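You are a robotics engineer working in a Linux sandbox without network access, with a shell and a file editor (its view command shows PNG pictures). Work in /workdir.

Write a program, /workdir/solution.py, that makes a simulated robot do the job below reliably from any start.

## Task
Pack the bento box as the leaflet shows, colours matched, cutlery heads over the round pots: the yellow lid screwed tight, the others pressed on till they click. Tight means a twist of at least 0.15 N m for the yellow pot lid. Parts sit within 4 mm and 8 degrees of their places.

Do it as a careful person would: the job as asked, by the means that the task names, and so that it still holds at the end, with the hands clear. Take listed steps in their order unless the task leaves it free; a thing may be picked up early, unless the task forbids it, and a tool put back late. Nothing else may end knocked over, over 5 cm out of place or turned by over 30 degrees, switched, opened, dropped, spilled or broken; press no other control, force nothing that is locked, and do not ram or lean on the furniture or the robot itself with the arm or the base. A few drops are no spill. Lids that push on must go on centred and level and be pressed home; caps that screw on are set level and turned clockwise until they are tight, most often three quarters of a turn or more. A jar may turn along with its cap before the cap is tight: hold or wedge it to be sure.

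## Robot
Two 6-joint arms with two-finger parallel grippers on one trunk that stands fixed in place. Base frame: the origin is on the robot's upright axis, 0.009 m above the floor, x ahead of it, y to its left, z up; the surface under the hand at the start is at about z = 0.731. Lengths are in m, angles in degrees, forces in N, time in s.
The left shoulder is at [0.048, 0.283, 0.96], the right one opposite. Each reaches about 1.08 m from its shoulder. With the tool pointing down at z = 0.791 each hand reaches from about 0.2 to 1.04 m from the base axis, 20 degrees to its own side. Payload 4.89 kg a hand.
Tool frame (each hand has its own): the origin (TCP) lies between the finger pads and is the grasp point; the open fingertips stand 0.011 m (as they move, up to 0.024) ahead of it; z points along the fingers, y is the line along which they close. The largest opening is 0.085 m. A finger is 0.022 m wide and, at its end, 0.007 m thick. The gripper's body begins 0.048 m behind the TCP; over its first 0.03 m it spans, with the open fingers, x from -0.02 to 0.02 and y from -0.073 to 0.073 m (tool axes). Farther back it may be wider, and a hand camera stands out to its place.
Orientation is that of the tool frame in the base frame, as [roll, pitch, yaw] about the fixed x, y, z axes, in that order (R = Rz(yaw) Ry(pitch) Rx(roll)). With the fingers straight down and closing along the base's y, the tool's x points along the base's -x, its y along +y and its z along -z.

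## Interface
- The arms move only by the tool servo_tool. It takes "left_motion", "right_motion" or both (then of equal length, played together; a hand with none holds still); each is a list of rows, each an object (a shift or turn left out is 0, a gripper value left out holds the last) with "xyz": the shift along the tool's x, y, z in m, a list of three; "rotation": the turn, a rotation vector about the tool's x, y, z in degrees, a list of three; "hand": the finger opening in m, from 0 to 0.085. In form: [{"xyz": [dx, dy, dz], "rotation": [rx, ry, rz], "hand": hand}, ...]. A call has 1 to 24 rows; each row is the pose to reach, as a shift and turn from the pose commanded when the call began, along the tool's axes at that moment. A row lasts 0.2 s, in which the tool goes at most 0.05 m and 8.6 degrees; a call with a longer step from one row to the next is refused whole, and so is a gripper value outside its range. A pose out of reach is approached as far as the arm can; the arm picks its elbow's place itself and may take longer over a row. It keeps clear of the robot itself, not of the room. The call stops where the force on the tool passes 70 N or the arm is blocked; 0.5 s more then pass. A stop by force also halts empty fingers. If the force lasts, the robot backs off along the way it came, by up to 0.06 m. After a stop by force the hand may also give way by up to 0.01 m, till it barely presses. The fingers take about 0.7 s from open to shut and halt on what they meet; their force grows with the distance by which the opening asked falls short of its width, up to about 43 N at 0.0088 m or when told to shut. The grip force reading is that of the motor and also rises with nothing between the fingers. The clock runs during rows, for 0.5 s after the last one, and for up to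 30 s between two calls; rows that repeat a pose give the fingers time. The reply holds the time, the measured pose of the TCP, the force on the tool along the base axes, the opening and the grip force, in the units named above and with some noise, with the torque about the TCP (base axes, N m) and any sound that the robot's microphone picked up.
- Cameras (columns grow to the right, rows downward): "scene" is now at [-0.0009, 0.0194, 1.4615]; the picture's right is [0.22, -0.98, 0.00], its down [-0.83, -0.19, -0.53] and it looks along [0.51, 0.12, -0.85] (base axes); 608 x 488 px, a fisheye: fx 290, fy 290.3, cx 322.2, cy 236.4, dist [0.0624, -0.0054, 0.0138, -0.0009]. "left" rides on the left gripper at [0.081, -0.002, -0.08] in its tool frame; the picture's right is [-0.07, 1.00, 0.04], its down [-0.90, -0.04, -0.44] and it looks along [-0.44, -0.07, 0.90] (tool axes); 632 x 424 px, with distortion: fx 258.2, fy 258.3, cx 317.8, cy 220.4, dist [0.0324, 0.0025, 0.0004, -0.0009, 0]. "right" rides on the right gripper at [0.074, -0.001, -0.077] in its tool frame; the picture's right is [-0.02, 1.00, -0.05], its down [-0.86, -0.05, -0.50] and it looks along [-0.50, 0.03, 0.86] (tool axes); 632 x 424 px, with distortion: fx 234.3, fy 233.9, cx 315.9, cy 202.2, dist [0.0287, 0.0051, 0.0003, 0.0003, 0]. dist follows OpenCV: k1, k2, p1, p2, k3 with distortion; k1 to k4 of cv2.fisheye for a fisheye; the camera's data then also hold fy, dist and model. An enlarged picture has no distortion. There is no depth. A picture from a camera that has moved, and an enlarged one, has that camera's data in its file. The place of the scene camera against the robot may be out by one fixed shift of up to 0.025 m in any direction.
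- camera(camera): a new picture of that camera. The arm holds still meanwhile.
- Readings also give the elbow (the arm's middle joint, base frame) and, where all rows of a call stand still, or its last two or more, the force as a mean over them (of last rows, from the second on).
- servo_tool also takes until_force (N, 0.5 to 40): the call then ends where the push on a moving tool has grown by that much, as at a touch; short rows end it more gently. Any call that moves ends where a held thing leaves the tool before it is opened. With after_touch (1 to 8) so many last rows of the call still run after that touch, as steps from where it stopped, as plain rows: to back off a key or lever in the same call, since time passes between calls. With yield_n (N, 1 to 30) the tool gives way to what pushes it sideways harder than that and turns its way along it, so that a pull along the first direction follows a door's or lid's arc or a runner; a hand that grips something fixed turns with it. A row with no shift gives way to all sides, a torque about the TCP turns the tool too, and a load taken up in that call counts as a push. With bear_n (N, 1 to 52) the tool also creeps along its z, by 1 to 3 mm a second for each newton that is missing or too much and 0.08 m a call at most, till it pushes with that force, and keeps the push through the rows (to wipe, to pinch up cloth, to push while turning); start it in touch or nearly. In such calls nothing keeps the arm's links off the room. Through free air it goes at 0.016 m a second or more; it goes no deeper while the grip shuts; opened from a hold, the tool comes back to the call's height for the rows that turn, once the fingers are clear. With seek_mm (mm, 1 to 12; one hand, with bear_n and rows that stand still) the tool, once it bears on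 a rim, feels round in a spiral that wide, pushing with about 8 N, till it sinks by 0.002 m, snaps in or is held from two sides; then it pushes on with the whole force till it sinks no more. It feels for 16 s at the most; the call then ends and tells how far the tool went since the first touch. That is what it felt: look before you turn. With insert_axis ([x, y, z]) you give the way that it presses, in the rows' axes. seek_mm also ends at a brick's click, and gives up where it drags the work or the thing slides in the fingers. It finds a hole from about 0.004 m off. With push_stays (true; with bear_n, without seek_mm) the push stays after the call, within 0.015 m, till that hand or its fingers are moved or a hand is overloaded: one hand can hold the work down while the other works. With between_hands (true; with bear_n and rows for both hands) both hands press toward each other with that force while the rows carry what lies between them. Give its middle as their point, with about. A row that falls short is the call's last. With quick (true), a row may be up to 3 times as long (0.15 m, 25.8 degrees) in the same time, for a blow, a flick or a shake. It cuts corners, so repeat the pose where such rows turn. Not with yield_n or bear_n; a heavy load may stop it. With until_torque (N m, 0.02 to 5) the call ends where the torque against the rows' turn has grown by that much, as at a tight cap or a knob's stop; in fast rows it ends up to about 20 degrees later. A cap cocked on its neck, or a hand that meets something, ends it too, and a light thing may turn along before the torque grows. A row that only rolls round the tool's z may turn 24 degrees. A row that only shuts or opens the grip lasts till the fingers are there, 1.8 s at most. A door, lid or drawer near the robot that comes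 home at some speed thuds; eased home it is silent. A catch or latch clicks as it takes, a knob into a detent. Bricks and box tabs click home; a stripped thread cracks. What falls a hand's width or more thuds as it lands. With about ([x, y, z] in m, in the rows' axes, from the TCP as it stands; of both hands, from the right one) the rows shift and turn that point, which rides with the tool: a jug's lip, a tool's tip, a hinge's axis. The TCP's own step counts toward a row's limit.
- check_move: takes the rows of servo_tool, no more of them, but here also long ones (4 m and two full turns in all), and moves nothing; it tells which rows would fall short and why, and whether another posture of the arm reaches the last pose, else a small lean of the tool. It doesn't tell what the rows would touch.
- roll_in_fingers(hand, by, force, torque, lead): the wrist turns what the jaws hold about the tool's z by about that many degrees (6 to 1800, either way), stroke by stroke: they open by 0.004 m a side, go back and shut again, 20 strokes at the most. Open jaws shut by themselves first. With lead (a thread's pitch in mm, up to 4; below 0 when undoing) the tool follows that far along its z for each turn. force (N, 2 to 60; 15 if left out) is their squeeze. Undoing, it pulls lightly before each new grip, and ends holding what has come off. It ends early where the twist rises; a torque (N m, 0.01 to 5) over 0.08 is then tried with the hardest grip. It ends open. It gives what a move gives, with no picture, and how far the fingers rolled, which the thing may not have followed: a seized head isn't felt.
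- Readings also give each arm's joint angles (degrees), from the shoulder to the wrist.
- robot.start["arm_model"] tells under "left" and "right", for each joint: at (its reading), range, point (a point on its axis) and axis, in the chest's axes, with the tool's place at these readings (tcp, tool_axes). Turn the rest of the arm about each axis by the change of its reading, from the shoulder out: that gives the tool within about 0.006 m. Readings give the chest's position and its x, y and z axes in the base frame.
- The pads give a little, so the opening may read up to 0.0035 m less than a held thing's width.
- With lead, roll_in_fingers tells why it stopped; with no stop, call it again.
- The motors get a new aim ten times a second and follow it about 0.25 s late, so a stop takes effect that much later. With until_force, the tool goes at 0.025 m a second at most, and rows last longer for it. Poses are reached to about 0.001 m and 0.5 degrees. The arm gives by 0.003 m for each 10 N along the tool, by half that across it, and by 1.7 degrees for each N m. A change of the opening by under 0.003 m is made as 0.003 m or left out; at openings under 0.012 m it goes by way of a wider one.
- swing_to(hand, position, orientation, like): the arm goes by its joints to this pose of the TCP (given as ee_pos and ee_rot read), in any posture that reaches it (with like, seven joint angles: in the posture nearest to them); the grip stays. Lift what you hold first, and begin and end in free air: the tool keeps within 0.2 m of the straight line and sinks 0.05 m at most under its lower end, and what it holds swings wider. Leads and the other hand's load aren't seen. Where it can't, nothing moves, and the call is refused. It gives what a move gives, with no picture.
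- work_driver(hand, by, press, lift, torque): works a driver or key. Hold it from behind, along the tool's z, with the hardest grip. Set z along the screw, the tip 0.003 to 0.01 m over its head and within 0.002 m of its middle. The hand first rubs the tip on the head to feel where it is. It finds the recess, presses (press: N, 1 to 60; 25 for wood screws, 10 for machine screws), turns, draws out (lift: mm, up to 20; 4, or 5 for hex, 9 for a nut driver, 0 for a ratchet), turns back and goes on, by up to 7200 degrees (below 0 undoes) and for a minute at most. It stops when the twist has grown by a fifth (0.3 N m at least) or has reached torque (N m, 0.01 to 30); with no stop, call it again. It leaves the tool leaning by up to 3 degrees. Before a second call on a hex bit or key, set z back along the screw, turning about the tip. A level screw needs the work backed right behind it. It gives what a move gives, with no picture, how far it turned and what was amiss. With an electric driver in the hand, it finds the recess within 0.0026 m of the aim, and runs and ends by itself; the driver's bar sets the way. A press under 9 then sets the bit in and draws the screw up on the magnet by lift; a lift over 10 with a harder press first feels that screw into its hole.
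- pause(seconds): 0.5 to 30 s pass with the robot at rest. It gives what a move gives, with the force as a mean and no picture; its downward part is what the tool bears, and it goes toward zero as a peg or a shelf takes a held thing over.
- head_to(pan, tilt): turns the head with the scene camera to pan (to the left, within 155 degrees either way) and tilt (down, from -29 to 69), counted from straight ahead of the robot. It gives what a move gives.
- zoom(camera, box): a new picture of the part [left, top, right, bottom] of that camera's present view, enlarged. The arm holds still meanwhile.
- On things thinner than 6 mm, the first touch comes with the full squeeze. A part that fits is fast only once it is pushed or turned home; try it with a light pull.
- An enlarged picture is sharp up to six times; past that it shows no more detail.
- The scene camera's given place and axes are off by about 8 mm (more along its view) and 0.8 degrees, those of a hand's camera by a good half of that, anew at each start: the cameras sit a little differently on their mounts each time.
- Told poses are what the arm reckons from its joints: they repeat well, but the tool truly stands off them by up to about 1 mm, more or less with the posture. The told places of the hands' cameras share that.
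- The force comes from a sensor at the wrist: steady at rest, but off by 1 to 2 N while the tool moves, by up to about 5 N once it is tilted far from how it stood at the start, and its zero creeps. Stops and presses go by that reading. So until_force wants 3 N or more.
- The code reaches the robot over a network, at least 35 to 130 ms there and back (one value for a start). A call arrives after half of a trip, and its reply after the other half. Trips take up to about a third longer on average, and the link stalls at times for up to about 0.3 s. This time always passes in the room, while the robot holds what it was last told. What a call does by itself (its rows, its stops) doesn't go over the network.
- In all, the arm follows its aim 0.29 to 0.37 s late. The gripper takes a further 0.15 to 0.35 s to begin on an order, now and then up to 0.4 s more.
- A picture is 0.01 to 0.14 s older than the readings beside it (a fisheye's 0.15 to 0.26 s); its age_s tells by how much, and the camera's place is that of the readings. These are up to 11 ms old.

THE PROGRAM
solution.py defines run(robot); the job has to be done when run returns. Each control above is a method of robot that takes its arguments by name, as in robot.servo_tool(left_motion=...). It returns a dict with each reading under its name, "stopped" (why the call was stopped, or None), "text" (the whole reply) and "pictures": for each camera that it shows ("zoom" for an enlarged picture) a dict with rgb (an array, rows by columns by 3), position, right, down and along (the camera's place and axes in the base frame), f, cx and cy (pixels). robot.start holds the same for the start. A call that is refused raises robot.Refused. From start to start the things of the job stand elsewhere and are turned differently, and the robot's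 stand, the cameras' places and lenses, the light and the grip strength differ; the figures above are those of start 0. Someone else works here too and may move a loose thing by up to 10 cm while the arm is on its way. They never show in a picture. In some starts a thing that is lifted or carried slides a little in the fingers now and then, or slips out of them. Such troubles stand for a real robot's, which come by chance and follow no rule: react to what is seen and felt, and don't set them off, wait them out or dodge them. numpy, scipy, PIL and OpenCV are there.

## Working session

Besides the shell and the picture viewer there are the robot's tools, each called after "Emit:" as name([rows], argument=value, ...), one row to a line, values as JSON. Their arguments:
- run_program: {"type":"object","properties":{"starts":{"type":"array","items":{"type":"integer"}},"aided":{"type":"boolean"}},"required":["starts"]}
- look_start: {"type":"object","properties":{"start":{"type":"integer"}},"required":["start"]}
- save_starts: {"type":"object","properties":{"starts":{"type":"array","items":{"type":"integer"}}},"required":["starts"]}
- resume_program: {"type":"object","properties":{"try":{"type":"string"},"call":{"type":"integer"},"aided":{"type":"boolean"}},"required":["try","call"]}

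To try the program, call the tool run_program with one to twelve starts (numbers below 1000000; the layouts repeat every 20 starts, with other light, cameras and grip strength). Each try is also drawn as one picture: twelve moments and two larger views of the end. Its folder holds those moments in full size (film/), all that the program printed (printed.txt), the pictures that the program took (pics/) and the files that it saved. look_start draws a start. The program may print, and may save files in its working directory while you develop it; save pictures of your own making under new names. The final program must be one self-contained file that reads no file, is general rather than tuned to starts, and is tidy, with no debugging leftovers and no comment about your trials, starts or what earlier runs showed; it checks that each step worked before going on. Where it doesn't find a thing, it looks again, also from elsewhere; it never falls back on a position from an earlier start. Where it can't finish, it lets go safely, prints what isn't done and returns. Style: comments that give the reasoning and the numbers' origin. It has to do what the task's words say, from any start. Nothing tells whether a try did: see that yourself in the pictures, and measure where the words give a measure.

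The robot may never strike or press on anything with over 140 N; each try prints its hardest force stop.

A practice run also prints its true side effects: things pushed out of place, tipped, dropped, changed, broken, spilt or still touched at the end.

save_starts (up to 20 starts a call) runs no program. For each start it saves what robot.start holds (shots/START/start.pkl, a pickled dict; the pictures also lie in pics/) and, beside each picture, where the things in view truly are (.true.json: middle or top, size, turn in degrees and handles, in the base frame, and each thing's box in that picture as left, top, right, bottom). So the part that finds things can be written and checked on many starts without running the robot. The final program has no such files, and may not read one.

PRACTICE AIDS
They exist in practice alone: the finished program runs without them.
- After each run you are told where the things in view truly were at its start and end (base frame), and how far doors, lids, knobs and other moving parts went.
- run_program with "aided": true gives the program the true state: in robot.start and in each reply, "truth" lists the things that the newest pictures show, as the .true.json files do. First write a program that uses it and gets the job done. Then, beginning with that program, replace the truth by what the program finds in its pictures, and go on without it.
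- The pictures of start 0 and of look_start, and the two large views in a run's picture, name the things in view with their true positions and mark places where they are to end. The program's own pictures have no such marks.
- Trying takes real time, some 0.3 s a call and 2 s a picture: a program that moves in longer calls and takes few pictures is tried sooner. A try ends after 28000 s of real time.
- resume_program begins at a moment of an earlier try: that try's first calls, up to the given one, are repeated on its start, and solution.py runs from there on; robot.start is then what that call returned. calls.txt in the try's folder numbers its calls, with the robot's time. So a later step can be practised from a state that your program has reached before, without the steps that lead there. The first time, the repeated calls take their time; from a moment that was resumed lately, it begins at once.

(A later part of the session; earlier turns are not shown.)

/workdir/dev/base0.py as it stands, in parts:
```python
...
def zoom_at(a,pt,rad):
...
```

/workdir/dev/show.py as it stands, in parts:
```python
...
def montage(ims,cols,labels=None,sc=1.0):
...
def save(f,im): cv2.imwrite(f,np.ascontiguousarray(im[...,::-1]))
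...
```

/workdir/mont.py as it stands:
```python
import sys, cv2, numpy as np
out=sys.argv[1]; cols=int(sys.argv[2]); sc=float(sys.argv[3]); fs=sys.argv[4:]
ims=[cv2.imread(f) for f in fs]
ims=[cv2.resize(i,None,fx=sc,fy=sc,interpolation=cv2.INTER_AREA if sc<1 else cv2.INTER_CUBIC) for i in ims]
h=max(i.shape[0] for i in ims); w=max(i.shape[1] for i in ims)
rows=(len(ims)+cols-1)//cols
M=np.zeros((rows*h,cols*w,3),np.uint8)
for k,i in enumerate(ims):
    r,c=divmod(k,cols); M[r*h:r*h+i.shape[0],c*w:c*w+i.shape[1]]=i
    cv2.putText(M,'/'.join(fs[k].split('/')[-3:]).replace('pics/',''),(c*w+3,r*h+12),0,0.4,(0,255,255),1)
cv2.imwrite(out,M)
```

View /workdir/tmp/a.png

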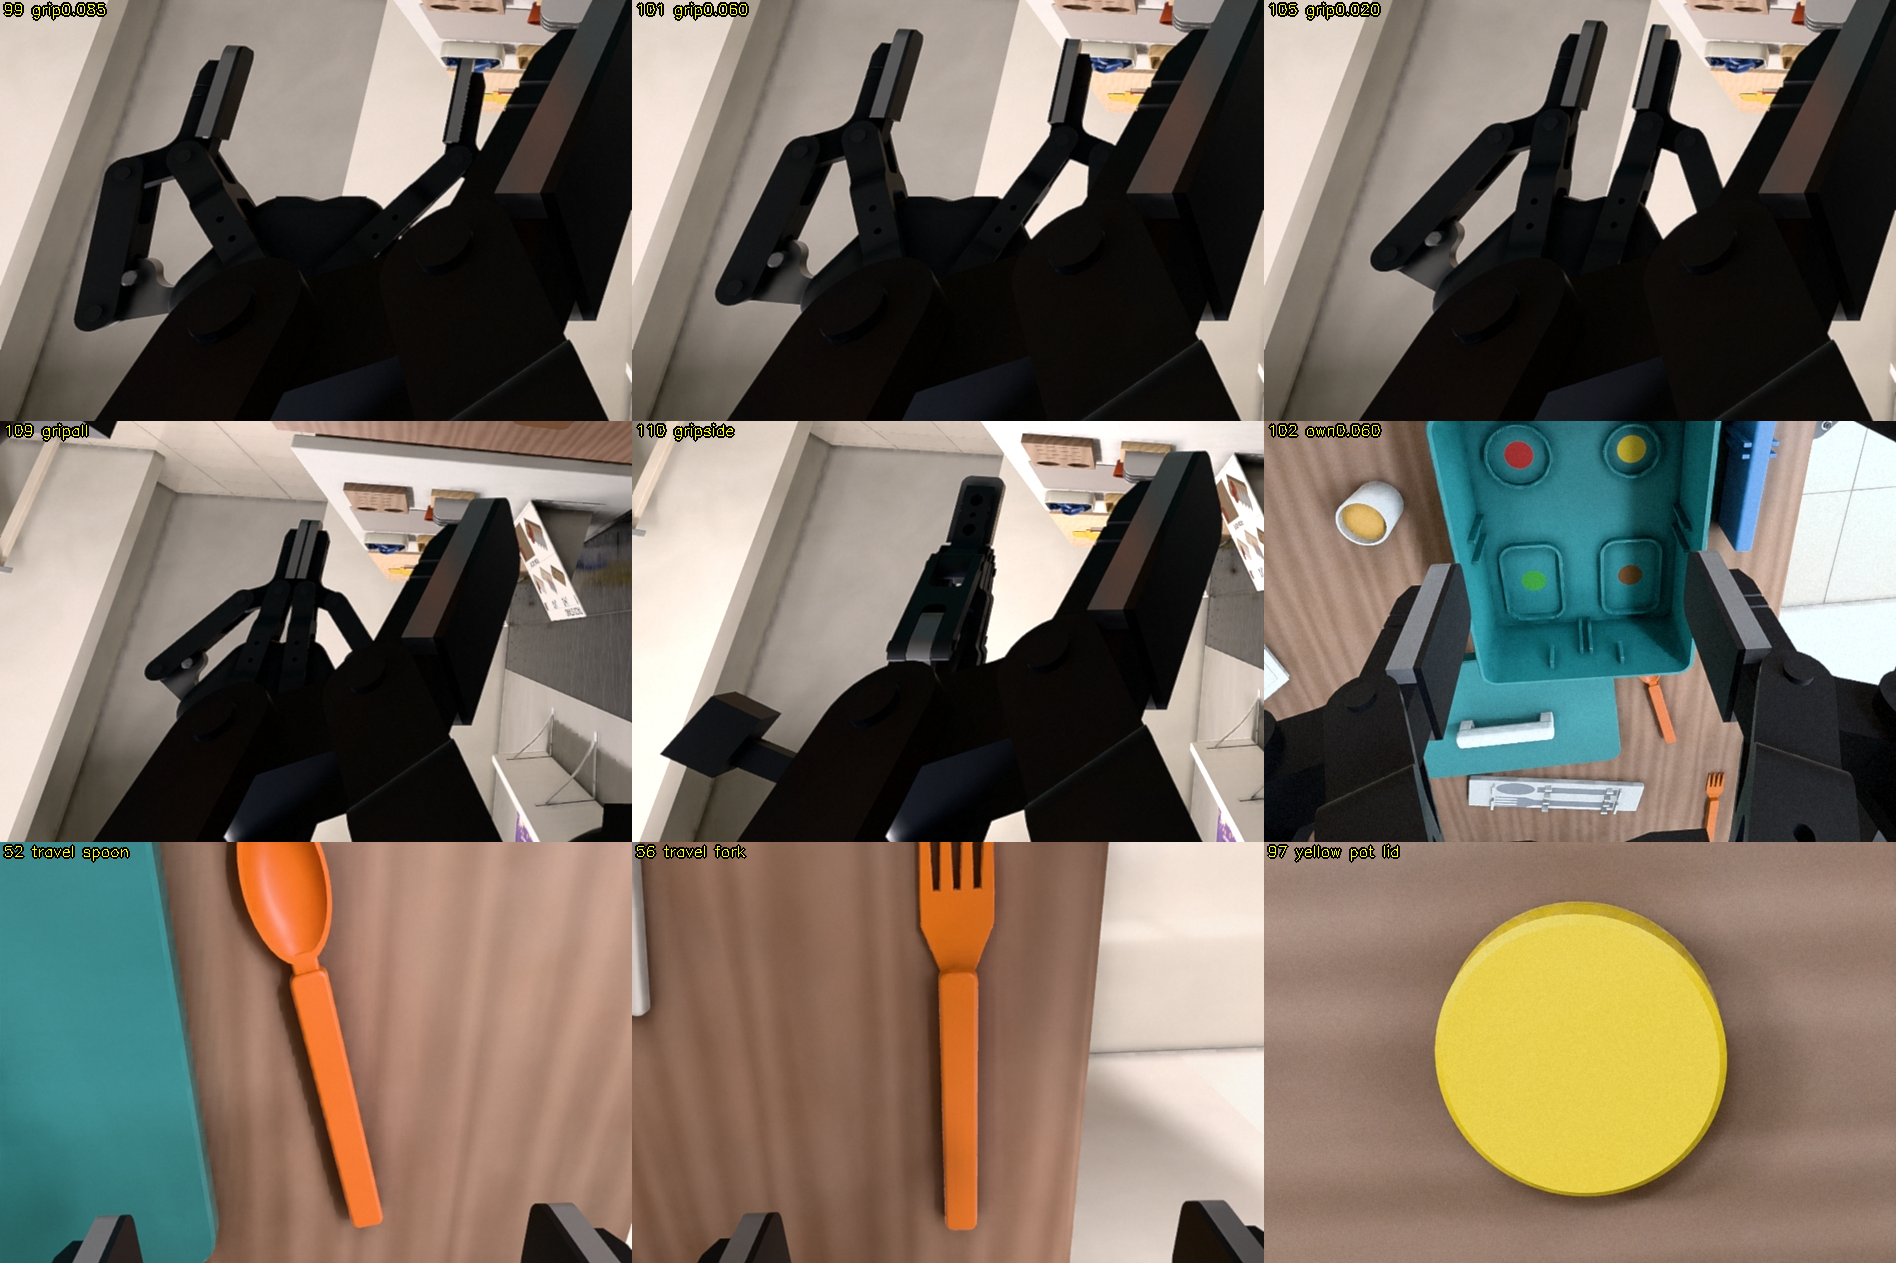

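```bash
cd /workdir; cat > dev/colors.py <<'E'
import pickle,json,cv2,numpy as np
def proj(c,P):
    R=np.c_[c['right'],c['down'],c['along']]; q=(np.atleast_2d(P)-c['position'])@R
    K=np.array([[c['f'],0,c['cx']],[0,c.get('fy',c['f']),c['cy']],[0,0,1.]])
    if c.get('model')=='fisheye': return cv2.fisheye.projectPoints(q[None],np.zeros(3),np.zeros(3),K,np.array(c['dist'],float))[0][0]
    return cv2.projectPoints(q,np.zeros(3),np.zeros(3),K,np.array(c.get('dist',[0]*5),float))[0][:,0]
if __name__=='__main__':
  names=['bento lid','ice pack','green tub lid','brown tub lid','red pot lid','yellow pot lid','travel fork','cutlery rest','dressing pot','salsa pot','lettuce tub','mince tub']
  print(' '*5,*[n[:11].ljust(11) for n in names],'table')
  for s in range(10):
    st=pickle.load(open(f'shots/{s}/start.pkl','rb'))
    T={t['name']:t for t in json.load(open(f'shots/{s}/pics/000_scene.true.json'))['things']}
    for cam in ('scene','left','right'):
        c=st['pictures'][cam]; hsv=cv2.cvtColor(cv2.blur(c['rgb'],(3,3)).astype(np.float32)/255,cv2.COLOR_RGB2HSV)
        seen={t['name'] for t in json.load(open(f'shots/{s}/pics/000_{cam}.true.json'))['things']}
        out=[]
        for n in names:
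            t=T[n]; a=np.radians(t['yaw']); off={'bento lid':0.08,'cutlery rest':0.092,'travel fork':-0.02}.get(n,0)
            u,v=proj(c,[t['centre'][0]+off*np.cos(a),t['centre'][1]+off*np.sin(a),t['foot_top_z'][1]-(0.01 if 'rest' in n else 0.003)])[0].round().astype(int)
            if n in seen and 0<=u<hsv.shape[1] and 0<=v<(hsv.shape[0] if cam=='scene' else 240): h=hsv[v,u]; out.append('%3d %2d %2d  '%(h[0],h[1]*99,h[2]*99))
            else: out.append(' '*11)
        g=np.array([[x,y,0.735] for x in np.linspace(0.45,0.75,20) for y in np.linspace(-0.5,0.5,40)]); uv=proj(c,g).round().astype(int)
        ok=(uv[:,0]>=0)&(uv[:,0]<hsv.shape[1])&(uv[:,1]>=0)&(uv[:,1]<hsv.shape[0]); h=np.median(hsv[uv[ok,1],uv[ok,0]],0)
        print(s,cam[0],' ',*out,'%3d %2d %2d  '%(h[0],h[1]*99,h[2]*99))
E
python3 dev/colors.py; python3 - <<'E'
import pickle,numpy as np
from scipy.spatial.transform import Rotation as Rot
for s in range(10):
    st=pickle.load(open(f'/workdir/shots/{s}/start.pkl','rb'))
    for side in('left','right'):
        c=st['pictures'][side]; Rt=Rot.from_euler('xyz',st[side+'_ee_rot'],degrees=True).as_matrix()
        print(s,side[0],(Rt.T@(c['position']-st[side+'_ee_pos'])).round(3),(Rt.T@c['along']).round(2),c['f'],c['rgb'].shape,end=' | ')
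    print(st['pictures']['scene']['f'],st['pictures']['scene']['rgb'].shape,st['pictures']['scene'].get('model'),c.get('model'))
E
python3 mont.py tmp/a.png 3 1 shots/[1-9]/pics/000_right.png
```

```text
      bento lid   ice pack    green tub l brown tub l red pot lid yellow pot  travel fork cutlery res dressing po salsa pot   lettuce tub mince tub   table
0 s   185 38 47   210 58 36   112 67 36    26 67 32    10 52 45    33 57 42    23 46 36   269  3 46   189 14 53     0  4 67    77 11 48    22 72 22    26 44 39  
0 l   183 63 63               118 53 69                                                   108  2 93    39 64 83                94 60 56                36 41 58  
0 r                           123 57 57    27 58 39   356 69 74    51 73 88                            39 52 78                95 43 59                22 27 47  
1 s   183 75 38   212 65 62   109 83 46    31 82 37     6 89 63    47 91 89    38 53 41    29  7 80    34 25 88    13 27 62    76 32 56    22 79 30    41 52 41  
1 l   175 62 45                                                                            80  9 94                18 93 59                            49 46 44  
1 r   158 31 33               103 72 46    26 72 38   359 81 62    42 74 92                            33 52 93    12 87 51    75 63 47                36 44 46  
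2 s   176 63 41   207 49 78   111 64 58    31 66 43     7 76 57    47 64 77    28 83 62    32 18 57    32 27 59    18 30 69    90 62 54    28 67 21    27 34 52  
2 l   172 62 60   203 52 92    98 14 44                                        26 66 64   130  8 95    48 48 64                                        82 34 60  
2 r               205 53 84   108 66 66    26 64 50                45 73 97                                                    84 54 73                20 32 59  
3 s   167 38 39    29 42 29   106 84 51    29 87 37     1 85 69    46 86 79    27 51 36    59  6 60    43 25 54    13 35 56    89 38 52    27 88 25    30 57 34  
3 l   178 61 52   208 40 86                                                    23 72 86    44  3 93                            89 68 52                36 47 46  
3 r               207 71 69   117 61 63    35 82 42     8 90 79    52 90 90                                        18 94 56    93 68 63    31 82 26    35 48 43  
4 s   166 30 43   202 73 44    78 75 26    29 61 38    13 81 38    45 88 52    31 73 35    31 15 66    29 19 51   173 42 42    33 13 49    22 61 29    32 62 40  
4 l               207 56 44                                                    31 67 39    37 13 98                                                    59 58 44  
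4 r               206 61 75   105 69 54    28 72 41     1 76 67    46 82 82                            38 69 72                79 56 66    23 69 37    30 55 43  
5 s   183 89 35   196 37 36   116 76 52    36 84 36    21 74 37    53 80 38    50 45 37    53 34 32    72 10 55    68 10 54    91 68 51    75 12 50    51 54 35  
5 l   180 68 39                                                                            11  8 91                                                    36 44 43  
5 r                           117 57 56                 8 96 59    50 98 75                            41 68 71                            29 77 30    44 45 36  
6 s   183 65 37    40 46 30    48 48 32    31 76 27    34 48 33    39 43 38    33 53 43    35 31 38    22 16 44    38 27 34    62 14 54    31 27 26    41 47 37  
6 l   175 53 53   206 50 98   108 65 69                                                    59  0 98                11 72 62    80 53 71                83 42 52  
6 r                           113 59 58                 7 81 68                                                     7 76 61    86 50 64    28 72 31    51 38 39  
7 s   169 66 44   200 65 58   102 80 50    30 79 40     4 89 62    46 95 79    35 61 40    39 24 65    36 53 68    19 82 54    82 68 49    28 58 37    39 65 38  
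7 l   166 55 55                            29 50 53                                        59  7 98                            83 58 67    29 92 27    59 60 43  
7 r                           105 72 53    26 66 46     3 84 68    44 90 84                                                    80 67 53    27 72 41    34 57 42  
8 s   172 53 41   204 59 46   105 65 50    30 64 43    29 52 58    31 56 56    30 59 52    32 24 64    35 17 54    33 17 50    77 35 56    34 16 65    31 57 50  
8 l   175 47 56   205 32 99                                        46 63 98                46 12 99    37 65 97                                        38 51 61  
8 r                           110 65 48    33 72 39                                                    41 69 74                80 55 56    27 79 31    36 57 43  
9 s   187 75 48    35 49 50   111 73 48    35 77 38    26 75 40    38 68 42    35 54 46    31 26 65    34 55 42    32 47 45    34 20 58    33 39 46    36 59 42  
9 l   181 59 46    29 19 46                                       175 65 38    23 79 90    30 24 53                34 44 48                            34 47 45  
9 r                           111 62 55    28 69 40                47 85 87                            32 55 78                            22 69 29    32 47 39  
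0 l [ 0.079 -0.003 -0.08 ] [-0.44 -0.07  0.9 ] 258.2 (424, 632, 3) | 0 r [ 0.074 -0.001 -0.077] [-0.5   0.03  0.86] 234.3 (424, 632, 3) | 290.0 (488, 608, 3) fisheye radial
1 l [ 0.082  0.002 -0.077] [-0.46  0.06  0.89] 234.1 (424, 632, 3) | 1 r [ 0.085  0.005 -0.082] [-0.47  0.03  0.88] 225.0 (424, 632, 3) | 307.6 (488, 608, 3) fisheye radial
2 l [ 0.083 -0.004 -0.081] [-0.48  0.04  0.88] 234.2 (424, 632, 3) | 2 r [ 0.08   0.    -0.081] [-0.46 -0.06  0.88] 262.5 (424, 632, 3) | 294.7 (488, 608, 3) fisheye radial
3 l [ 0.076  0.002 -0.077] [-0.4  -0.05  0.92] 219.5 (424, 632, 3) | 3 r [ 0.082 -0.    -0.079] [-0.5  -0.03  0.87] 240.9 (424, 632, 3) | 305.4 (488, 608, 3) fisheye radial
4 l [ 0.081 -0.006 -0.077] [-0.38  0.    0.93] 229.8 (424, 632, 3) | 4 r [ 0.084  0.002 -0.081] [-0.4  -0.07  0.91] 253.0 (424, 632, 3) | 293.4 (488, 608, 3) fisheye radial
5 l [ 0.079 -0.006 -0.08 ] [-0.47 -0.06  0.88] 255.0 (424, 632, 3) | 5 r [ 0.078  0.007 -0.077] [-0.38  0.04  0.93] 252.0 (424, 632, 3) | 307.0 (488, 608, 3) fisheye radial
6 l [ 0.079 -0.004 -0.077] [-0.49  0.03  0.87] 217.6 (424, 632, 3) | 6 r [ 0.076 -0.003 -0.078] [-0.47  0.01  0.88] 288.3 (424, 632, 3) | 296.4 (488, 608, 3) fisheye radial
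7 l [ 0.08   0.003 -0.083] [-0.36 -0.02  0.93] 247.3 (424, 632, 3) | 7 r [ 0.084 -0.005 -0.078] [-0.49  0.    0.87] 213.1 (424, 632, 3) | 286.8 (488, 608, 3) fisheye radial
8 l [ 0.073 -0.002 -0.076] [-0.48  0.    0.88] 217.1 (424, 632, 3) | 8 r [ 0.084 -0.001 -0.082] [-0.41  0.05  0.91] 248.6 (424, 632, 3) | 293.7 (488, 608, 3) fisheye radial
9 l [ 0.077  0.006 -0.083] [-0.37  0.06  0.93] 236.0 (424, 632, 3) | 9 r [ 0.084  0.006 -0.082] [-0.47  0.06  0.88] 267.0 (424, 632, 3) | 279.7 (488, 608, 3) fisheye radial
```

View /workdir/tmp/a.png

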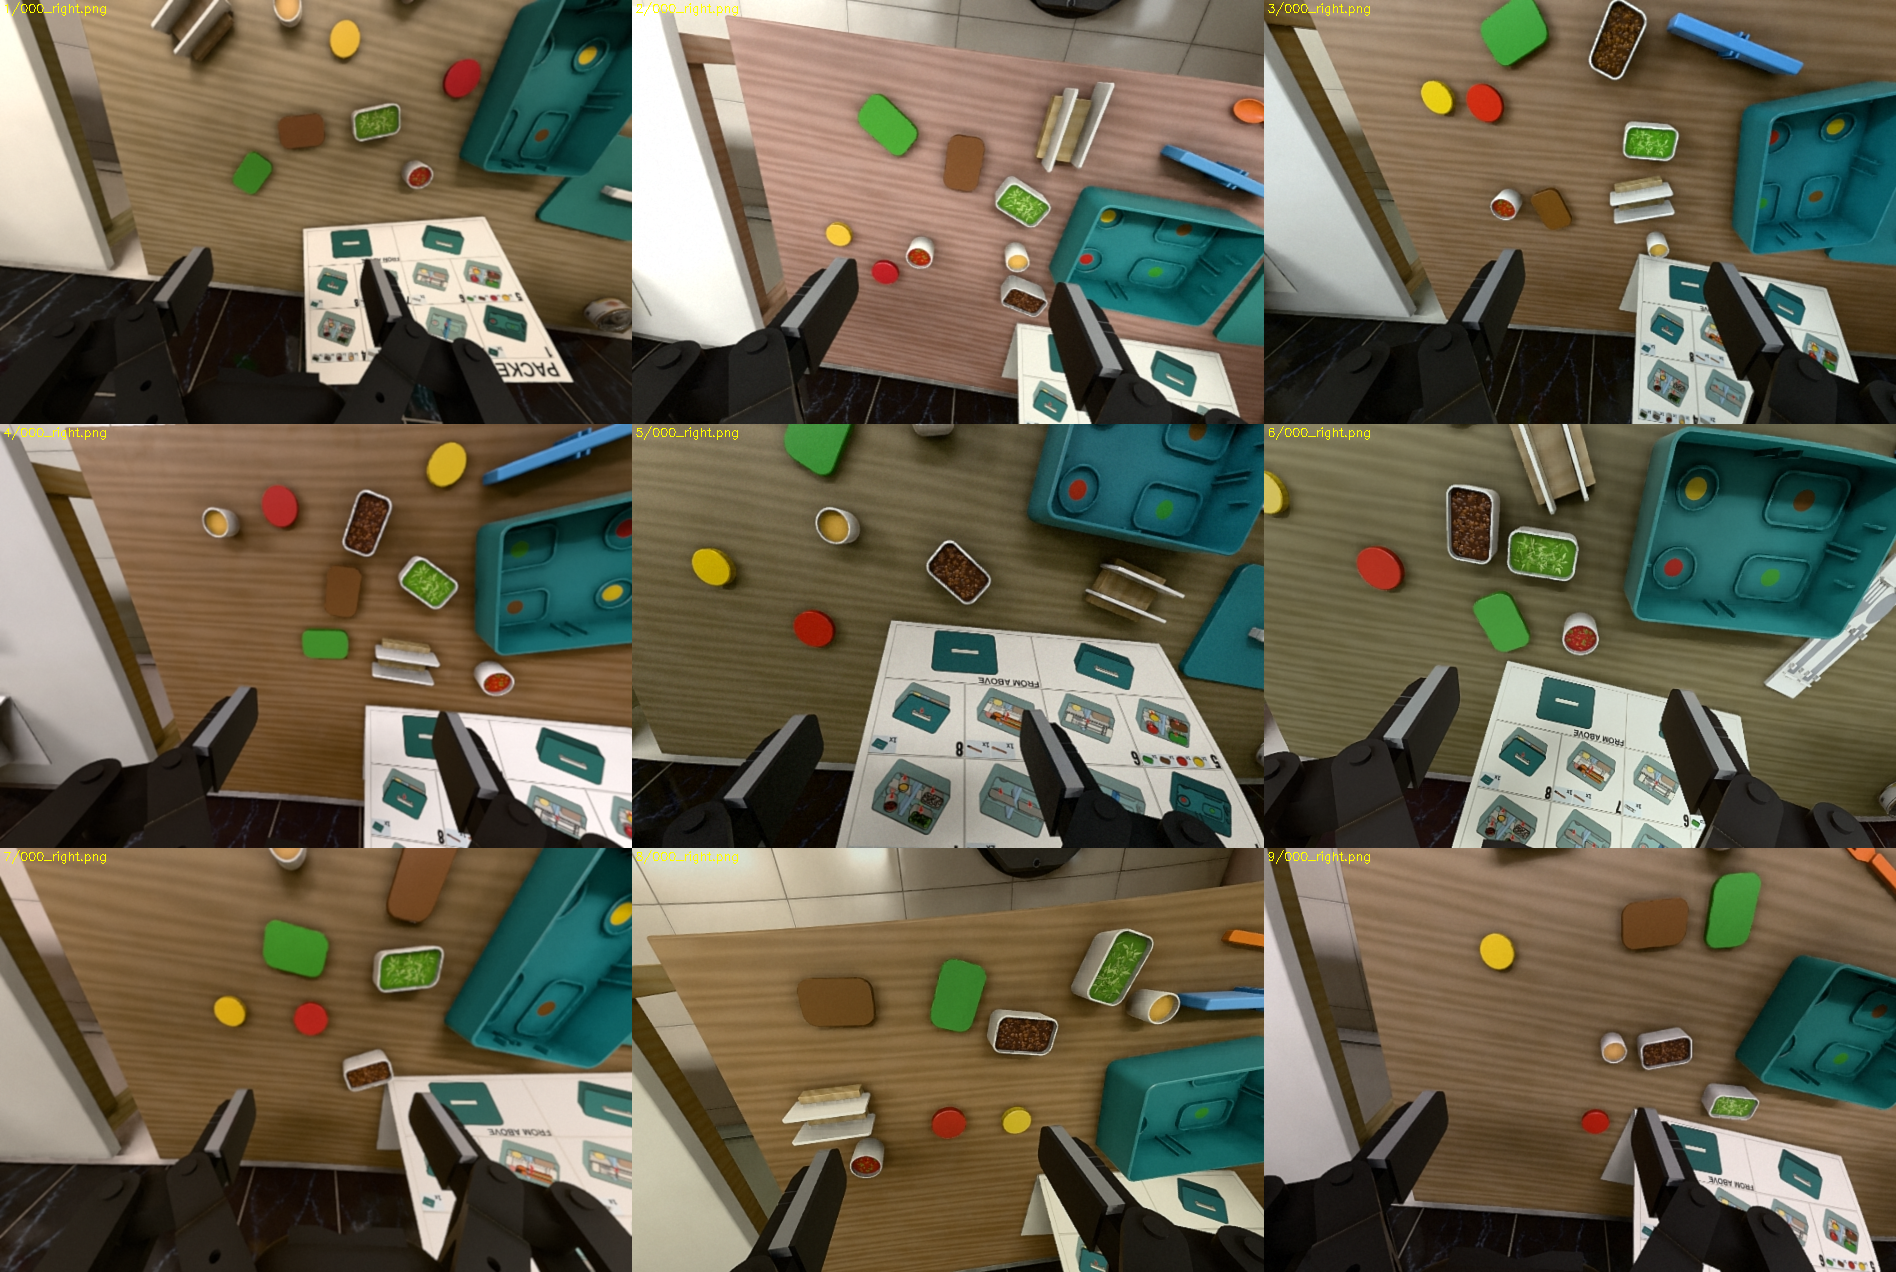

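```bash
cd /workdir; cat > dev/m1.py <<'E'
import pickle,numpy as np,cv2,sys
from scipy.spatial.transform import Rotation as Rot
from scipy.optimize import least_squares
sys.path.insert(0,'dev'); from show import *
def told(p):
    T=np.eye(4); U,_,V=np.linalg.svd(np.c_[p['right'],p['down'],p['along']]); T[:3,:3]=U@V; T[:3,3]=p['position']; return T
def se3(v):
    T=np.eye(4); T[:3,:3]=Rot.from_rotvec(v[3:6]).as_matrix(); T[:3,3]=v[:3]; return T
def proj(p,T,P):
    q=(P-T[:3,3])@T[:3,:3]; return np.stack([p['f']*q[...,0]/q[...,2]+p['cx'],p['f']*q[...,1]/q[...,2]+p['cy']],-1)
def edges(p,uv,n,reach,feat):
    t=np.arange(-reach-2,reach+2.01,0.5); tan=n[:,::-1]*[1,-1]
    pr=0
    for k in(-1,0,1):
        q=(uv[:,None]+k*tan[:,None]+t[None,:,None]*n[:,None]).astype(np.float32)
        pr=pr+cv2.remap(feat,q[...,0],q[...,1],cv2.INTER_CUBIC,borderMode=cv2.BORDER_REPLICATE).reshape(len(uv),len(t),-1)/3
    from scipy.ndimage import gaussian_filter1d as g
    G=np.linalg.norm(g(pr,1.5,axis=1,order=1),axis=2)[:,3:-3]; t=t[3:-3]
    i=G[:,1:-1].argmax(1)+1; r=np.arange(len(uv)); a,b,c=G[r,i-1],G[r,i],G[r,i+1]
    off=t[i]+0.25*np.clip((a-c)/(a-2*b+c-1e-9),-1,1)
    h,w=feat.shape[:2]; ok=(uv[:,0]>reach)&(uv[:,0]<w-reach)&(uv[:,1]>reach)&(uv[:,1]<h-reach)&(b>3)
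    return off,ok
def rect(p,T,O,u,v,ur,vr,res):
    U,V=np.meshgrid(np.arange(ur[0],ur[1],res),np.arange(vr[1],vr[0],-res))
    q=proj(p,T,O+U[...,None]*u+V[...,None]*v).astype(np.float32)
    im=cv2.remap(p['rgb'],q[...,0],q[...,1],cv2.INTER_CUBIC)
    return im
def grid(im,ur,vr,res,step=0.01):
    im=im.copy(); o=im.copy()
    for x in np.arange(np.ceil(ur[0]/step)*step,ur[1],step):
        c=int(round((x-ur[0])/res)); cv2.line(o,(c,0),(c,im.shape[0]),(255,0,255),1); cv2.putText(im,'%d'%round(x*1000),(c+2,im.shape[0]-4),0,0.4,(255,255,0),1)
    for y in np.arange(np.ceil(vr[0]/step)*step,vr[1],step):
        c=int(round((vr[1]-y)/res)); cv2.line(o,(0,c),(im.shape[1],c),(255,0,255),1); cv2.putText(im,'%d'%round(y*1000),(2,c-2),0,0.4,(255,255,0),1)
    return cv2.addWeighted(im,0.75,o,0.25,0)
if __name__=='__main__':
  L=pickle.load(open('runs/005_start0/log.pkl','rb'))
  out={}
  for side in('left','right'):
    V=[p for p in L if p['side']==side and p['tag'] in('box','dots')]
    a=np.linspace(0,2*np.pi,32,endpoint=False); C=np.c_[np.cos(a),np.sin(a),0*a]
    x=np.r_[np.zeros(6),0.01,np.array([[0.548,-0.035,0.735],[0.458,-0.034,0.735],[0.55,0.085,0.735],[0.46,0.086,0.735]]).ravel()]
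    # coarse: blob centres
    obs=[]
    for p in V:
        f=p['rgb'].astype(int); m=(np.maximum(f[...,0],f[...,1])-f[...,2]>0.3*f.max(2)).astype(np.uint8)
        n,lab,st,cen=cv2.connectedComponentsWithStats(m)
        for k in range(4):
            uv=proj(p,told(p),x[7+3*k:10+3*k]); r=np.ptp(proj(p,told(p),x[7+3*k:10+3*k]+C*0.01),axis=0).prod()*np.pi/4
            c=[j for j in range(1,n) if 0.75<st[j,4]/r<1.3 and np.linalg.norm(cen[j]-uv)<np.sqrt(r)]
            if c: obs.append((p,k,cen[c[0]]))
    pri=np.r_[[0.005]*3,[0.01]*3]
    x=least_squares(lambda x:np.r_[np.concatenate([proj(p,told(p)@se3(x),x[7+3*k:10+3*k])-c for p,k,c in obs]),x[:6]/pri,x[6]-0.01],x,loss='soft_l1').x
    for reach in(5,3):
        E=[]
        for p,k,c in obs:
            T=told(p)@se3(x); uv=proj(p,T,x[7+3*k:10+3*k]+C*x[6]); t=np.roll(uv,-1,0)-np.roll(uv,1,0); n=t[:,::-1]*[-1,1]; n/=np.linalg.norm(n,axis=1)[:,None]
            off,ok=edges(p,uv,n,reach,p['rgb'].astype(np.float32)); E.append((p,k,(uv+off[:,None]*n)[ok],n[ok],C[ok]))
        def res(x): return [((proj(p,told(p)@se3(x),x[7+3*k:10+3*k]+c*x[6])-e)*n).sum(1) for p,k,e,n,c in E]
        x=least_squares(lambda x:np.r_[np.concatenate(res(x)),x[:6]/pri],x,loss='soft_l1',x_scale=0.001).x
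    print(side,(x[:3]*1000).round(2),np.degrees(x[3:6]).round(2),x[6]*1000); D=x[7:].reshape(4,3)*1000; print(D.round(2))
    print([round(float(np.sqrt(np.mean(r**2))),2) for r in res(x)])
    print([np.linalg.norm(D[i]-D[j]).round(2) for i,j in((0,1),(2,3),(0,2),(1,3))],D.mean(0))
    out[side]=(x[:6],D/1000)
  pickle.dump(out,open('tmp/cal0.pkl','wb'))
E
python3 dev/m1.py
```

```text
left [-2.37 -0.03 -3.92] [-0.35  0.02 -0.38] 11.384339685409385
[[547.55 -37.32 735.69]
 [457.58 -36.43 736.34]
 [548.54  85.96 735.71]
 [458.7   86.65 735.76]]
[0.13, 0.41, 0.31, 0.55, 0.3, 0.37, 0.45, 0.27, 0.3, 0.34, 0.5, 0.53, 0.75, 0.16, 0.17, 0.23, 0.24, 0.23, 0.22, 0.23, 0.25, 0.24, 0.14, 0.22, 0.11, 0.23, 0.36, 0.86, 0.06, 0.61, 0.18, 0.47, 0.06, 0.13, 0.16, 0.24, 0.32, 0.25, 0.21, 0.15, 0.19, 0.1, 0.2, 0.24]
[np.float64(89.98), np.float64(89.84), np.float64(123.29), np.float64(123.08)] [503.0938887   24.71329473 735.87424666]
right [ 1.15  0.35 -1.55] [-0.01 -0.35  0.16] 11.417920122528967
[[547.7  -37.26 736.2 ]
 [457.88 -35.98 736.22]
 [549.22  86.16 736.22]
 [459.22  87.26 736.23]]
[0.24, 0.21, 0.17, 0.35, 0.42, 0.19, 0.12, 0.35, 0.37, 0.37, 0.21, 0.25, 0.2, 0.25, 0.26, 0.16, 0.14, 0.5, 0.39, 0.28, 0.19, 0.23, 0.06, 0.15, 0.31, 0.47, 0.34, 0.19, 0.35, 0.21, 0.18, 0.18, 0.19, 0.13, 0.27, 0.23, 0.17, 0.27, 0.39, 0.31, 0.18, 0.29, 0.17, 0.25]
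[np.float64(89.83), np.float64(90.01), np.float64(123.43), np.float64(123.26)] [503.50162277  25.04481233 736.21618509]
```

```bash
cd /workdir; cat > dev/m2.py <<'E'
import sys; sys.path.insert(0,'dev')
from m1 import *
L=pickle.load(open('runs/005_start0/log.pkl','rb')); cal=pickle.load(open('tmp/cal0.pkl','rb'))
def T(p): return told(p)@se3(cal[p['side']][0])
D=cal['left'][1]; O=D.mean(0); ex=(D[0]+D[1]-D[2]-D[3]); ex[2]=0; ex/=np.linalg.norm(ex); ez=np.array([0,0,1.]); ey=np.cross(ez,ex)
O[2]=0.7315
def tri(obs):
    A=0;b=0
    for i,u,v in obs:
        p=L[i]; M=T(p); d=M[:3,:3]@[(u-p['cx'])/p['f'],(v-p['cy'])/p['f'],1]; d/=np.linalg.norm(d); Q=np.eye(3)-np.outer(d,d); A=A+Q; b=b+Q@M[:3,3]
    return np.linalg.solve(A,b)
def R(i,O,u,v,ur,vr,res,step=0.01): return grid(rect(L[i],T(L[i]),O,u,v,ur,vr,res),ur,vr,res,step)
if __name__=='__main__':
    B=lambda P:((P-O)@np.c_[ex,ey,ez]*1000).round(1)
    # rib top corners, read off the enlargements
    print('div rib front mid', B(tri([(2,953-632,238),(8,995-632,615-421)])),B(tri([(2,953-632,238),(8,982-632,667-421)])),B(tri([(2,1002-632,237),(8,995-632,615-421)])))
    print('guide', B(tri([(2,1164-632,275),(8,1080-632,442-421)])))
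    print('ice rib', B(tri([(9,1546-1264,653-421),(3,1585-1264,169)])),B(tri([(9,1654-1264,650-421),(3,1607-1264,277)])))
    ims=[R(i,O+ez*z,ex,ey,(-0.125,0.125),(-0.1,0.1),0.00028) for i,z in((5,0.0755),(16,0.0755),(6,0.010),(17,0.010))]
    save('tmp/a.png',montage(ims,2))
E
python3 dev/m2.py
```

```text
div rib front mid [-132.4    2.    11.1] [-107.4    4.    49.4] [-107.4   -4.7   49.5]
guide [-104.9  -30.5   64.6]
ice rib [ 9.7 80.  49.2] [-9.3 80.8 47.6]
```

View /workdir/tmp/a.png

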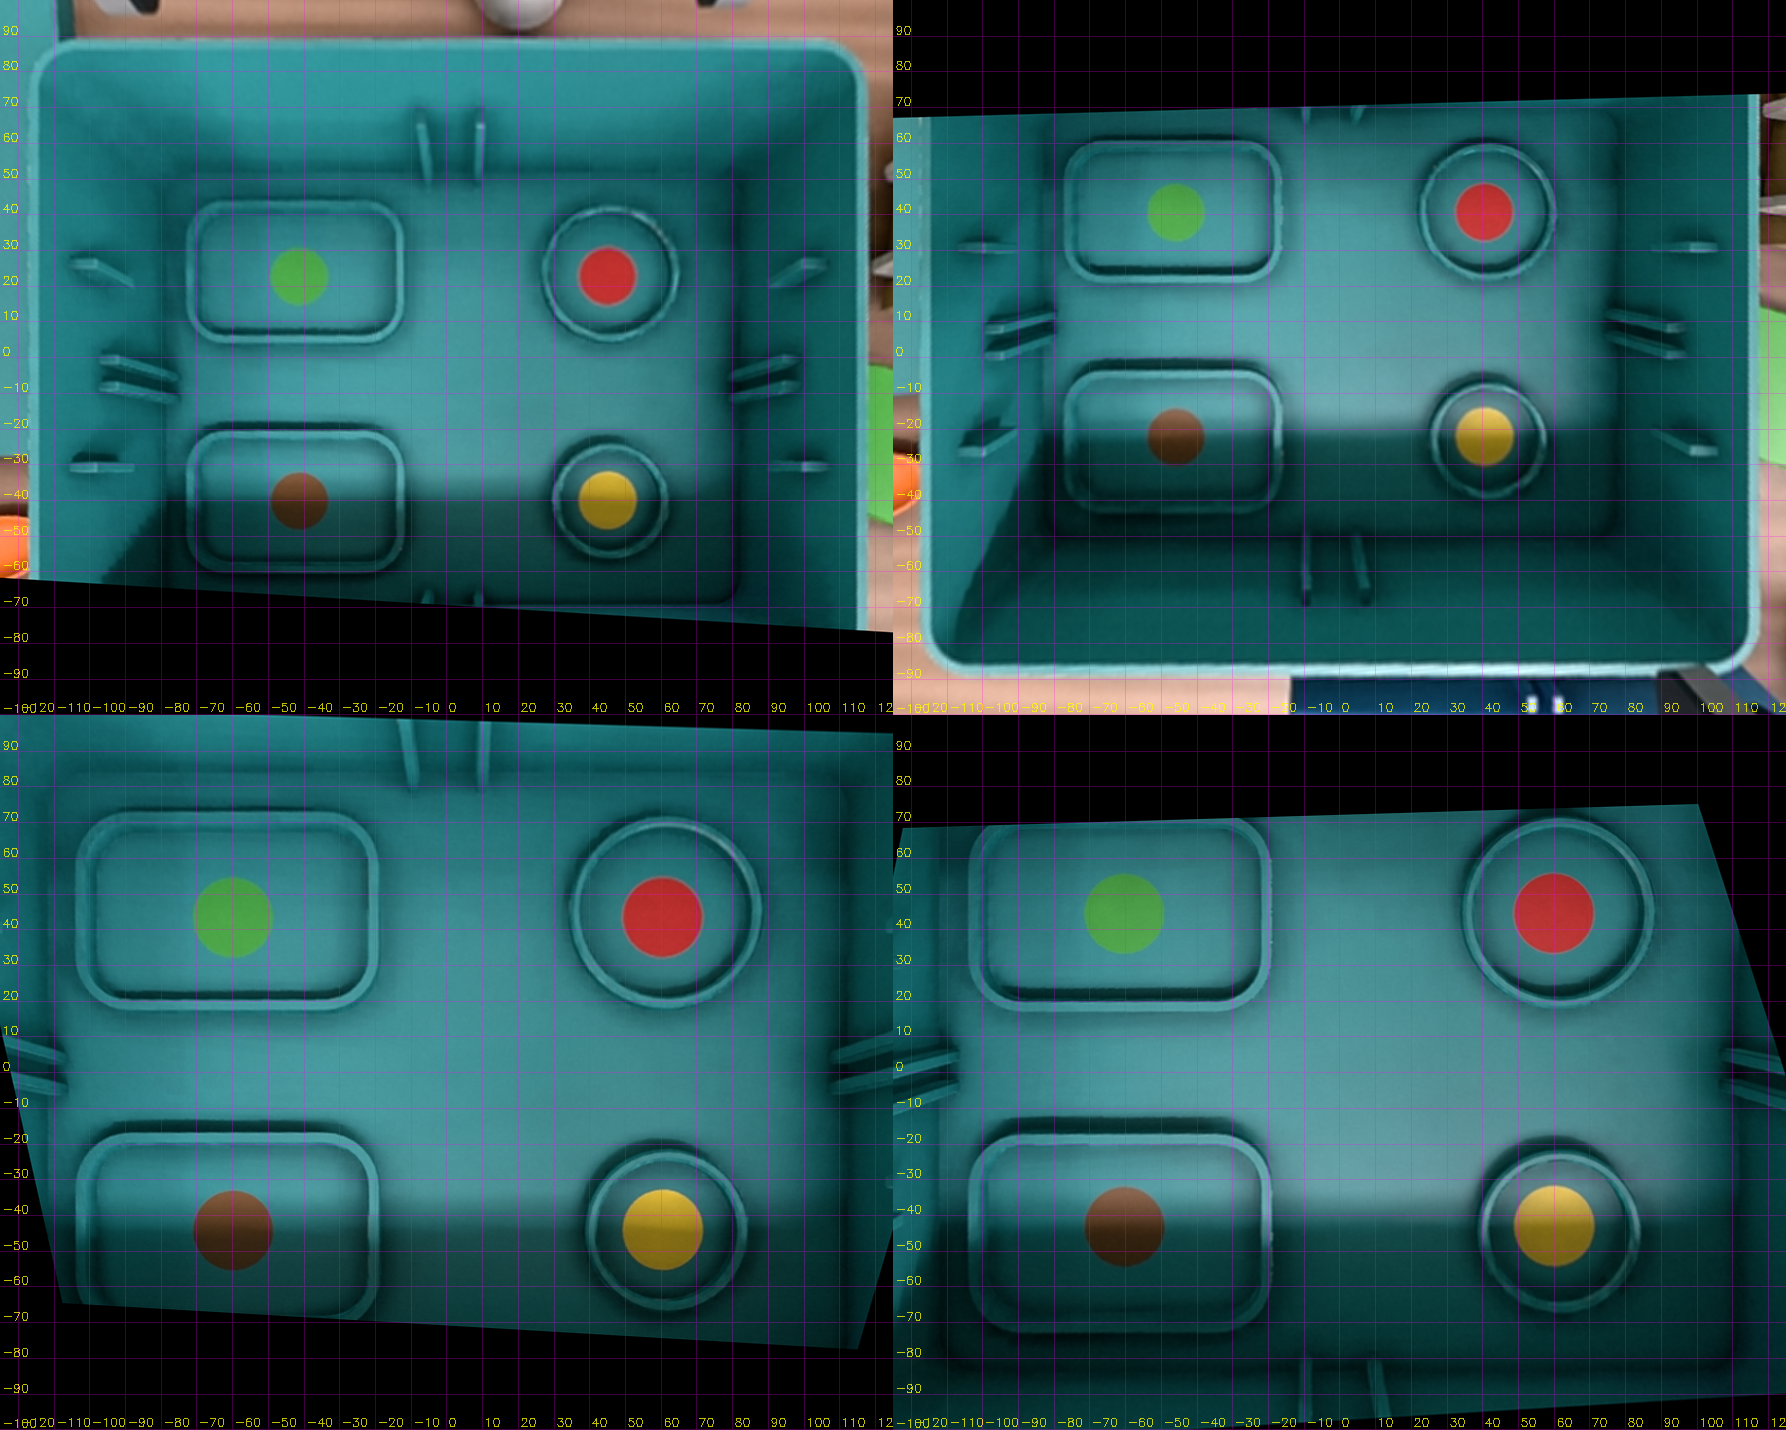

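```bash
cd /workdir; cat > dev/base1.py <<'E'
import numpy as np, pickle, os, time, sys, cv2
from scipy.spatial.transform import Rotation as Rot
def down(yaw, tilt=0.0, roll=0.0):
    return Rot.from_euler('z',yaw,degrees=True).as_matrix()@np.diag([-1.,1,-1])@Rot.from_euler('yx',[tilt,roll],degrees=True).as_matrix()
def yaw_of(R): return np.degrees(np.arctan2(-R[0,1],R[1,1]))
class Arm:
    def __init__(s,robot,side):
        s.robot=robot; s.side=side; s.read(robot.start)
    def read(s,r):
        s.r=r; s.pos=np.array(r[s.side+'_ee_pos']); s.rot=Rot.from_euler('xyz',r[s.side+'_ee_rot'],degrees=True).as_matrix()
        s.F=np.array(r[s.side+'_wrist_force']); s.w=r[s.side+'_gripper_width']; s.tq=np.array(r[s.side+'_wrist_torque'])
    def rows(s,rows,**kw):
        r=s.robot.servo_tool(**{s.side+'_motion':rows},**kw); s.read(r); return r
    def say(s,tag):
        std=('clock','left_','right_','chest','head','left joints','right joints')
        print(tag,s.r['clock'],(s.pos*1000).round(1),s.F,s.tq,s.w,s.r[s.side+'_finger_force'],[l for l in s.r['text'].split('\n') if not l.startswith(std)])
    def move(s,p=None,R=None,hand=None,step=0.04,hold=0,**kw):
        p=s.pos if p is None else np.array(p,float); R=s.rot if R is None else R
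        rv=Rot.from_matrix(s.rot.T@R).as_rotvec(degrees=True)
        n=int(max(1,np.ceil(np.linalg.norm(p-s.pos)/step),np.ceil(np.linalg.norm(rv)/8)))
        P=[(s.pos+(p-s.pos)*k/n,s.rot@Rot.from_rotvec(rv*k/n,degrees=True).as_matrix()) for k in range(1,n+1)]+[(p,R)]*hold
        for i in range(0,len(P),24):
            rows=[]
            for q,Q in P[i:i+24]:
                row={'xyz':(s.rot.T@(q-s.pos)).tolist(),'rotation':Rot.from_matrix(s.rot.T@Q).as_rotvec(degrees=True).tolist()}
                if hand is not None: row['hand']=hand
                rows.append(row)
            r=s.rows(rows,**kw)
            if r['stopped']: break
        return r
E
sed -n '/^def cam_mount/,$p' dev/base0.py >> dev/base1.py
cat dev/base1.py > solution.py; cat >> solution.py <<'E'
def run(robot):
    L=Arm(robot,'left'); R=Arm(robot,'right')
    log=[]
    T={}
    for t in robot.start['truth']: T.setdefault(t['name'],t)
    def loc(name,x,y,z):
        t=T[name]; a=np.radians(t['yaw']); return np.array([t['centre'][0]+x*np.cos(a)-y*np.sin(a),t['centre'][1]+x*np.sin(a)+y*np.cos(a),0.7315+z])
    def shot(a,tag,pt,rad):
        try:
            p=zoom_at(a,pt,rad); p['tag']=tag; log.append(p)
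        except robot.Refused as e: print(tag,e)
    def go(a,pt,z,yaw,fwd=0.04,tilt=0):
        a.move(np.array([pt[0]+fwd*np.cos(np.radians(yaw)),pt[1]+fwd*np.sin(np.radians(yaw)),z]),down(yaw,tilt),hold=1)
    a=R
    for k,(n,rad) in enumerate((('ice pack',0.08),('divider',0.07),('lettuce tub',0.05),('mince tub',0.05),('salsa pot',0.04),('dressing pot',0.04),('green tub lid',0.05),('brown tub lid',0.05),('red pot lid',0.035))):
        for yaw in (90,0,-90)[::1 if k%2 else -1]:
            go(a,loc(n,0,0,0),0.84,yaw,0.0); shot(a,n,loc(n,0,0,0.02 if 'lid' not in n else 0.005),rad)
            if n=='ice pack': shot(a,n+' z',loc(n,0,0,0.03),0.025)
    for w,step in ((0.085,0.002),(0.058,0.001),(0.02,0.0005),(0.0,0.004)):
        R.move([0.42,-0.45,0.765],down(0),hand=w,hold=4); R.say('above')
        R.move([0.42,-0.45,0.73],step=step,until_force=3); R.say('touch %g'%step)
        R.read(robot.pause(seconds=0.5)); R.say('pause')
    R.rows([{'xyz':[0,0,0.003]}]*3); R.say('3 more')
    R.rows([{'xyz':[0,0,0]}]*8,bear_n=30); R.say('bear 30')
    R.rows([{'xyz':[0,0,0]}]*2); R.say('still')
    R.rows([{'xyz':[0,0,-0.02]}]*2); R.say('up 20')
    R.move([0.55,-0.1,1.0],down(-90),hand=0.058); L.move([0.55,0.12,0.99],down(-90,-65))
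    for w in (0.058,0.03):
        R.move(hand=w,hold=3); shot(L,'grip%.3f'%w,R.pos+[0,0,0.03],0.07); log[-1]['other']=(R.pos,R.rot,R.w)
    R.move([0.55,-0.1,0.95],down(0)); shot(L,'gripside',R.pos+[0,0,0.08],0.12); log[-1]['other']=(R.pos,R.rot,R.w)
    R.move([0.55,-0.4,1.0],down(0))
    L.move([0.45,0.2,0.95],down(-90),hand=0.058)
    L.move([0.2,0.1,0.80],down(-90))
    for h in (0.003,0.010,0.02,0.03,0.036,0.042):
        z=0.7315+0.0195-h
        L.move([0.2,0.1,z]) if h==0.003 else L.move([L.pos[0]-0.02,0.1,L.pos[2]])
        L.move([L.pos[0],0.1,z],down(-90))
        L.move([0.3,0.1,z],step=0.002,until_force=3); L.say('edge h=%g'%h)
    L.move([L.pos[0]-0.02,0.1,L.pos[2]]); L.move([0.22,0.1,0.9])
    pickle.dump(log,open('log.pkl','wb'))
E
```

```text
(no output)
```

Emit:
run_program(starts=[0], aided=true)

```text
start 0: the program ran to its end; ended at 187 s after 106 calls; force stops 1, the hardest at 70 N; side effects: none; picture: runs/006_start0/film.png
truly, at the start (base frame, m): bento box middle [0.504, 0.025, 0.769], turned -91.0 degrees; ice pack middle [0.371, -0.044, 0.754], turned 178.0 degrees; divider middle [0.541, -0.193, 0.76], turned 81.0 degrees; divider middle [0.578, -0.199, 0.76], turned 81.0 degrees; lettuce tub middle [0.671, -0.272, 0.751], turned 143.0 degrees; mince tub middle [0.34, -0.192, 0.751], turned -157.0 degrees; salsa pot middle [0.396, -0.312, 0.751], turned -88.0 degrees; dressing pot middle [0.668, -0.004, 0.751], turned 33.0 degrees; travel fork middle [0.345, 0.497, 0.736], turned -89.0 degrees; travel spoon middle [0.428, 0.261, 0.736], turned -77.0 degrees; cutlery rest middle [0.558, 0.434, 0.739], turned -11.0 degrees; green tub lid middle [0.474, -0.16, 0.737], turned -109.0 degrees; brown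 tub lid middle [0.717, -0.443, 0.737], turned 179.0 degrees; red pot lid middle [0.502, -0.358, 0.737], turned -173.0 degrees; yellow pot lid middle [0.54, -0.463, 0.737], turned -97.0 degrees; bento lid middle [0.598, 0.269, 0.75], turned 3.0 degrees
truly, at the end (base frame, m): bento box middle [0.504, 0.025, 0.769], turned -91.0 degrees; ice pack middle [0.371, -0.044, 0.754], turned 178.0 degrees; divider middle [0.541, -0.193, 0.76], turned 81.0 degrees; divider middle [0.578, -0.199, 0.76], turned 81.0 degrees; lettuce tub middle [0.671, -0.272, 0.751], turned 143.0 degrees; mince tub middle [0.34, -0.192, 0.751], turned -157.0 degrees; salsa pot middle [0.396, -0.312, 0.751], turned -88.0 degrees; dressing pot middle [0.668, -0.004, 0.751], turned 33.0 degrees; travel fork middle [0.345, 0.497, 0.736], turned -89.0 degrees; travel spoon middle [0.428, 0.261, 0.736], turned -77.0 degrees; cutlery rest middle [0.558, 0.434, 0.739], turned -11.0 degrees; green tub lid middle [0.474, -0.16, 0.737], turned -109.0 degrees; brown tub lid middle [0.717, -0.443, 0.737], turned 179.0 degrees; red pot lid middle [0.502, -0.358, 0.737], turned -173.0 degrees; yellow pot lid middle [0.54, -0.463, 0.737], turned -97.0 degrees; bento lid middle [0.598, 0.269, 0.75], turned 3.0 degrees
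w 5 (right hand): the force on the tool passed its limit at 70 N (the readings are from after the stop); the commanded pose is now the measured one']
pause 118.5 [ 420.  -450.   755.4] [-0.9 -0.5 -0.3] [ 0.06 -0.12  0.  ] 0.0 31.4 ['stops so far: 1, the hardest at 70 N']
3 more 120.0 [ 420.  -450.   755.4] [-2.5  0.1  8.5] [ 0.07 -0.07  0.  ] 0.0 31.2 ['stops so far: 1, the hardest at 70 N']
bear 30 122.4 [ 420.  -449.9  755.4] [-6.1  1.6 29.5] [0.12 0.05 0.01] 0.0 31.4 ['stops so far: 1, the hardest at 70 N']
still 123.7 [ 420.  -449.9  755.4] [-6.   1.7 29.3] [0.1  0.05 0.01] 0.0 31.5 ['stops so far: 1, the hardest at 70 N']
up 20 124.9 [ 419.1 -449.8  764.9] [-0.1 -0.4 -1. ] [ 0.05 -0.01  0.01] 0.0 31.3 ['stops so far: 1, the hardest at 70 N']
edge h=0.003 161.6 [295.1 100.3 750.4] [ 0.6 -0.5  0.3] [0.02 0.03 0.  ] 0.0585 0.8 ['stops so far: 1, the hardest at 70 N', "stopped in row 3 (left hand): the force on the tool changed by as much as was asked; the commanded pose now lies on the row's line, as far along as the tool got"]
edge h=0.01 165.1 [278.2  99.4 748.4] [-0.6  0.1  1.7] [ 0.   -0.02 -0.01] 0.0588 0.1 ['stops so far: 1, the hardest at 70 N', "stopped in row 2 (left hand): the force on the tool changed by as much as was asked; the commanded pose now lies on the row's line, as far along as the tool got"]
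edge h=0.02 168.8 [261.8 100.2 731. ] [-1.  -0.4 -0.8] [0.01 0.02 0.  ] 0.058 0.2 ['stops so far: 1, the hardest at 70 N', "stopped in row 5 (left hand): the force on the tool changed by as much as was asked; the commanded pose now lies on the row's line, as far along as the tool got"]
edge h=0.03 174.1 [261.4  99.6 720.9] [-1.2 -0.2 -0.7] [ 0.02 -0.05  0.  ] 0.058 0.1 ['stops so far: 1, the hardest at 70 N', "stopped in row 12 (left hand): the force on the tool changed by as much as was asked; the commanded pose now lies on the row's line, as far along as the tool got"]
edge h=0.036 179.4 [260.9 100.  714.9] [-0.7 -0.3 -0.7] [ 0.02  0.01 -0.01] 0.058 0.0 ['stops so far: 1, the hardest at 70 N', "stopped in row 13 (left hand): the force on the tool changed by as much as was asked; the commanded pose now lies on the row's line, as far along as the tool got"]
edge h=0.042 184.1 [255.3  99.5 709.7] [ 0.5  0.1 -0.3] [-0.01  0.07 -0.01] 0.0585 0.1 ['stops so far: 1, the hardest at 70 N', "stopped in row 10 (left hand): the force on the tool changed by as much as was asked; the commanded pose now lies on the row's line, as far along as the tool got"]
```

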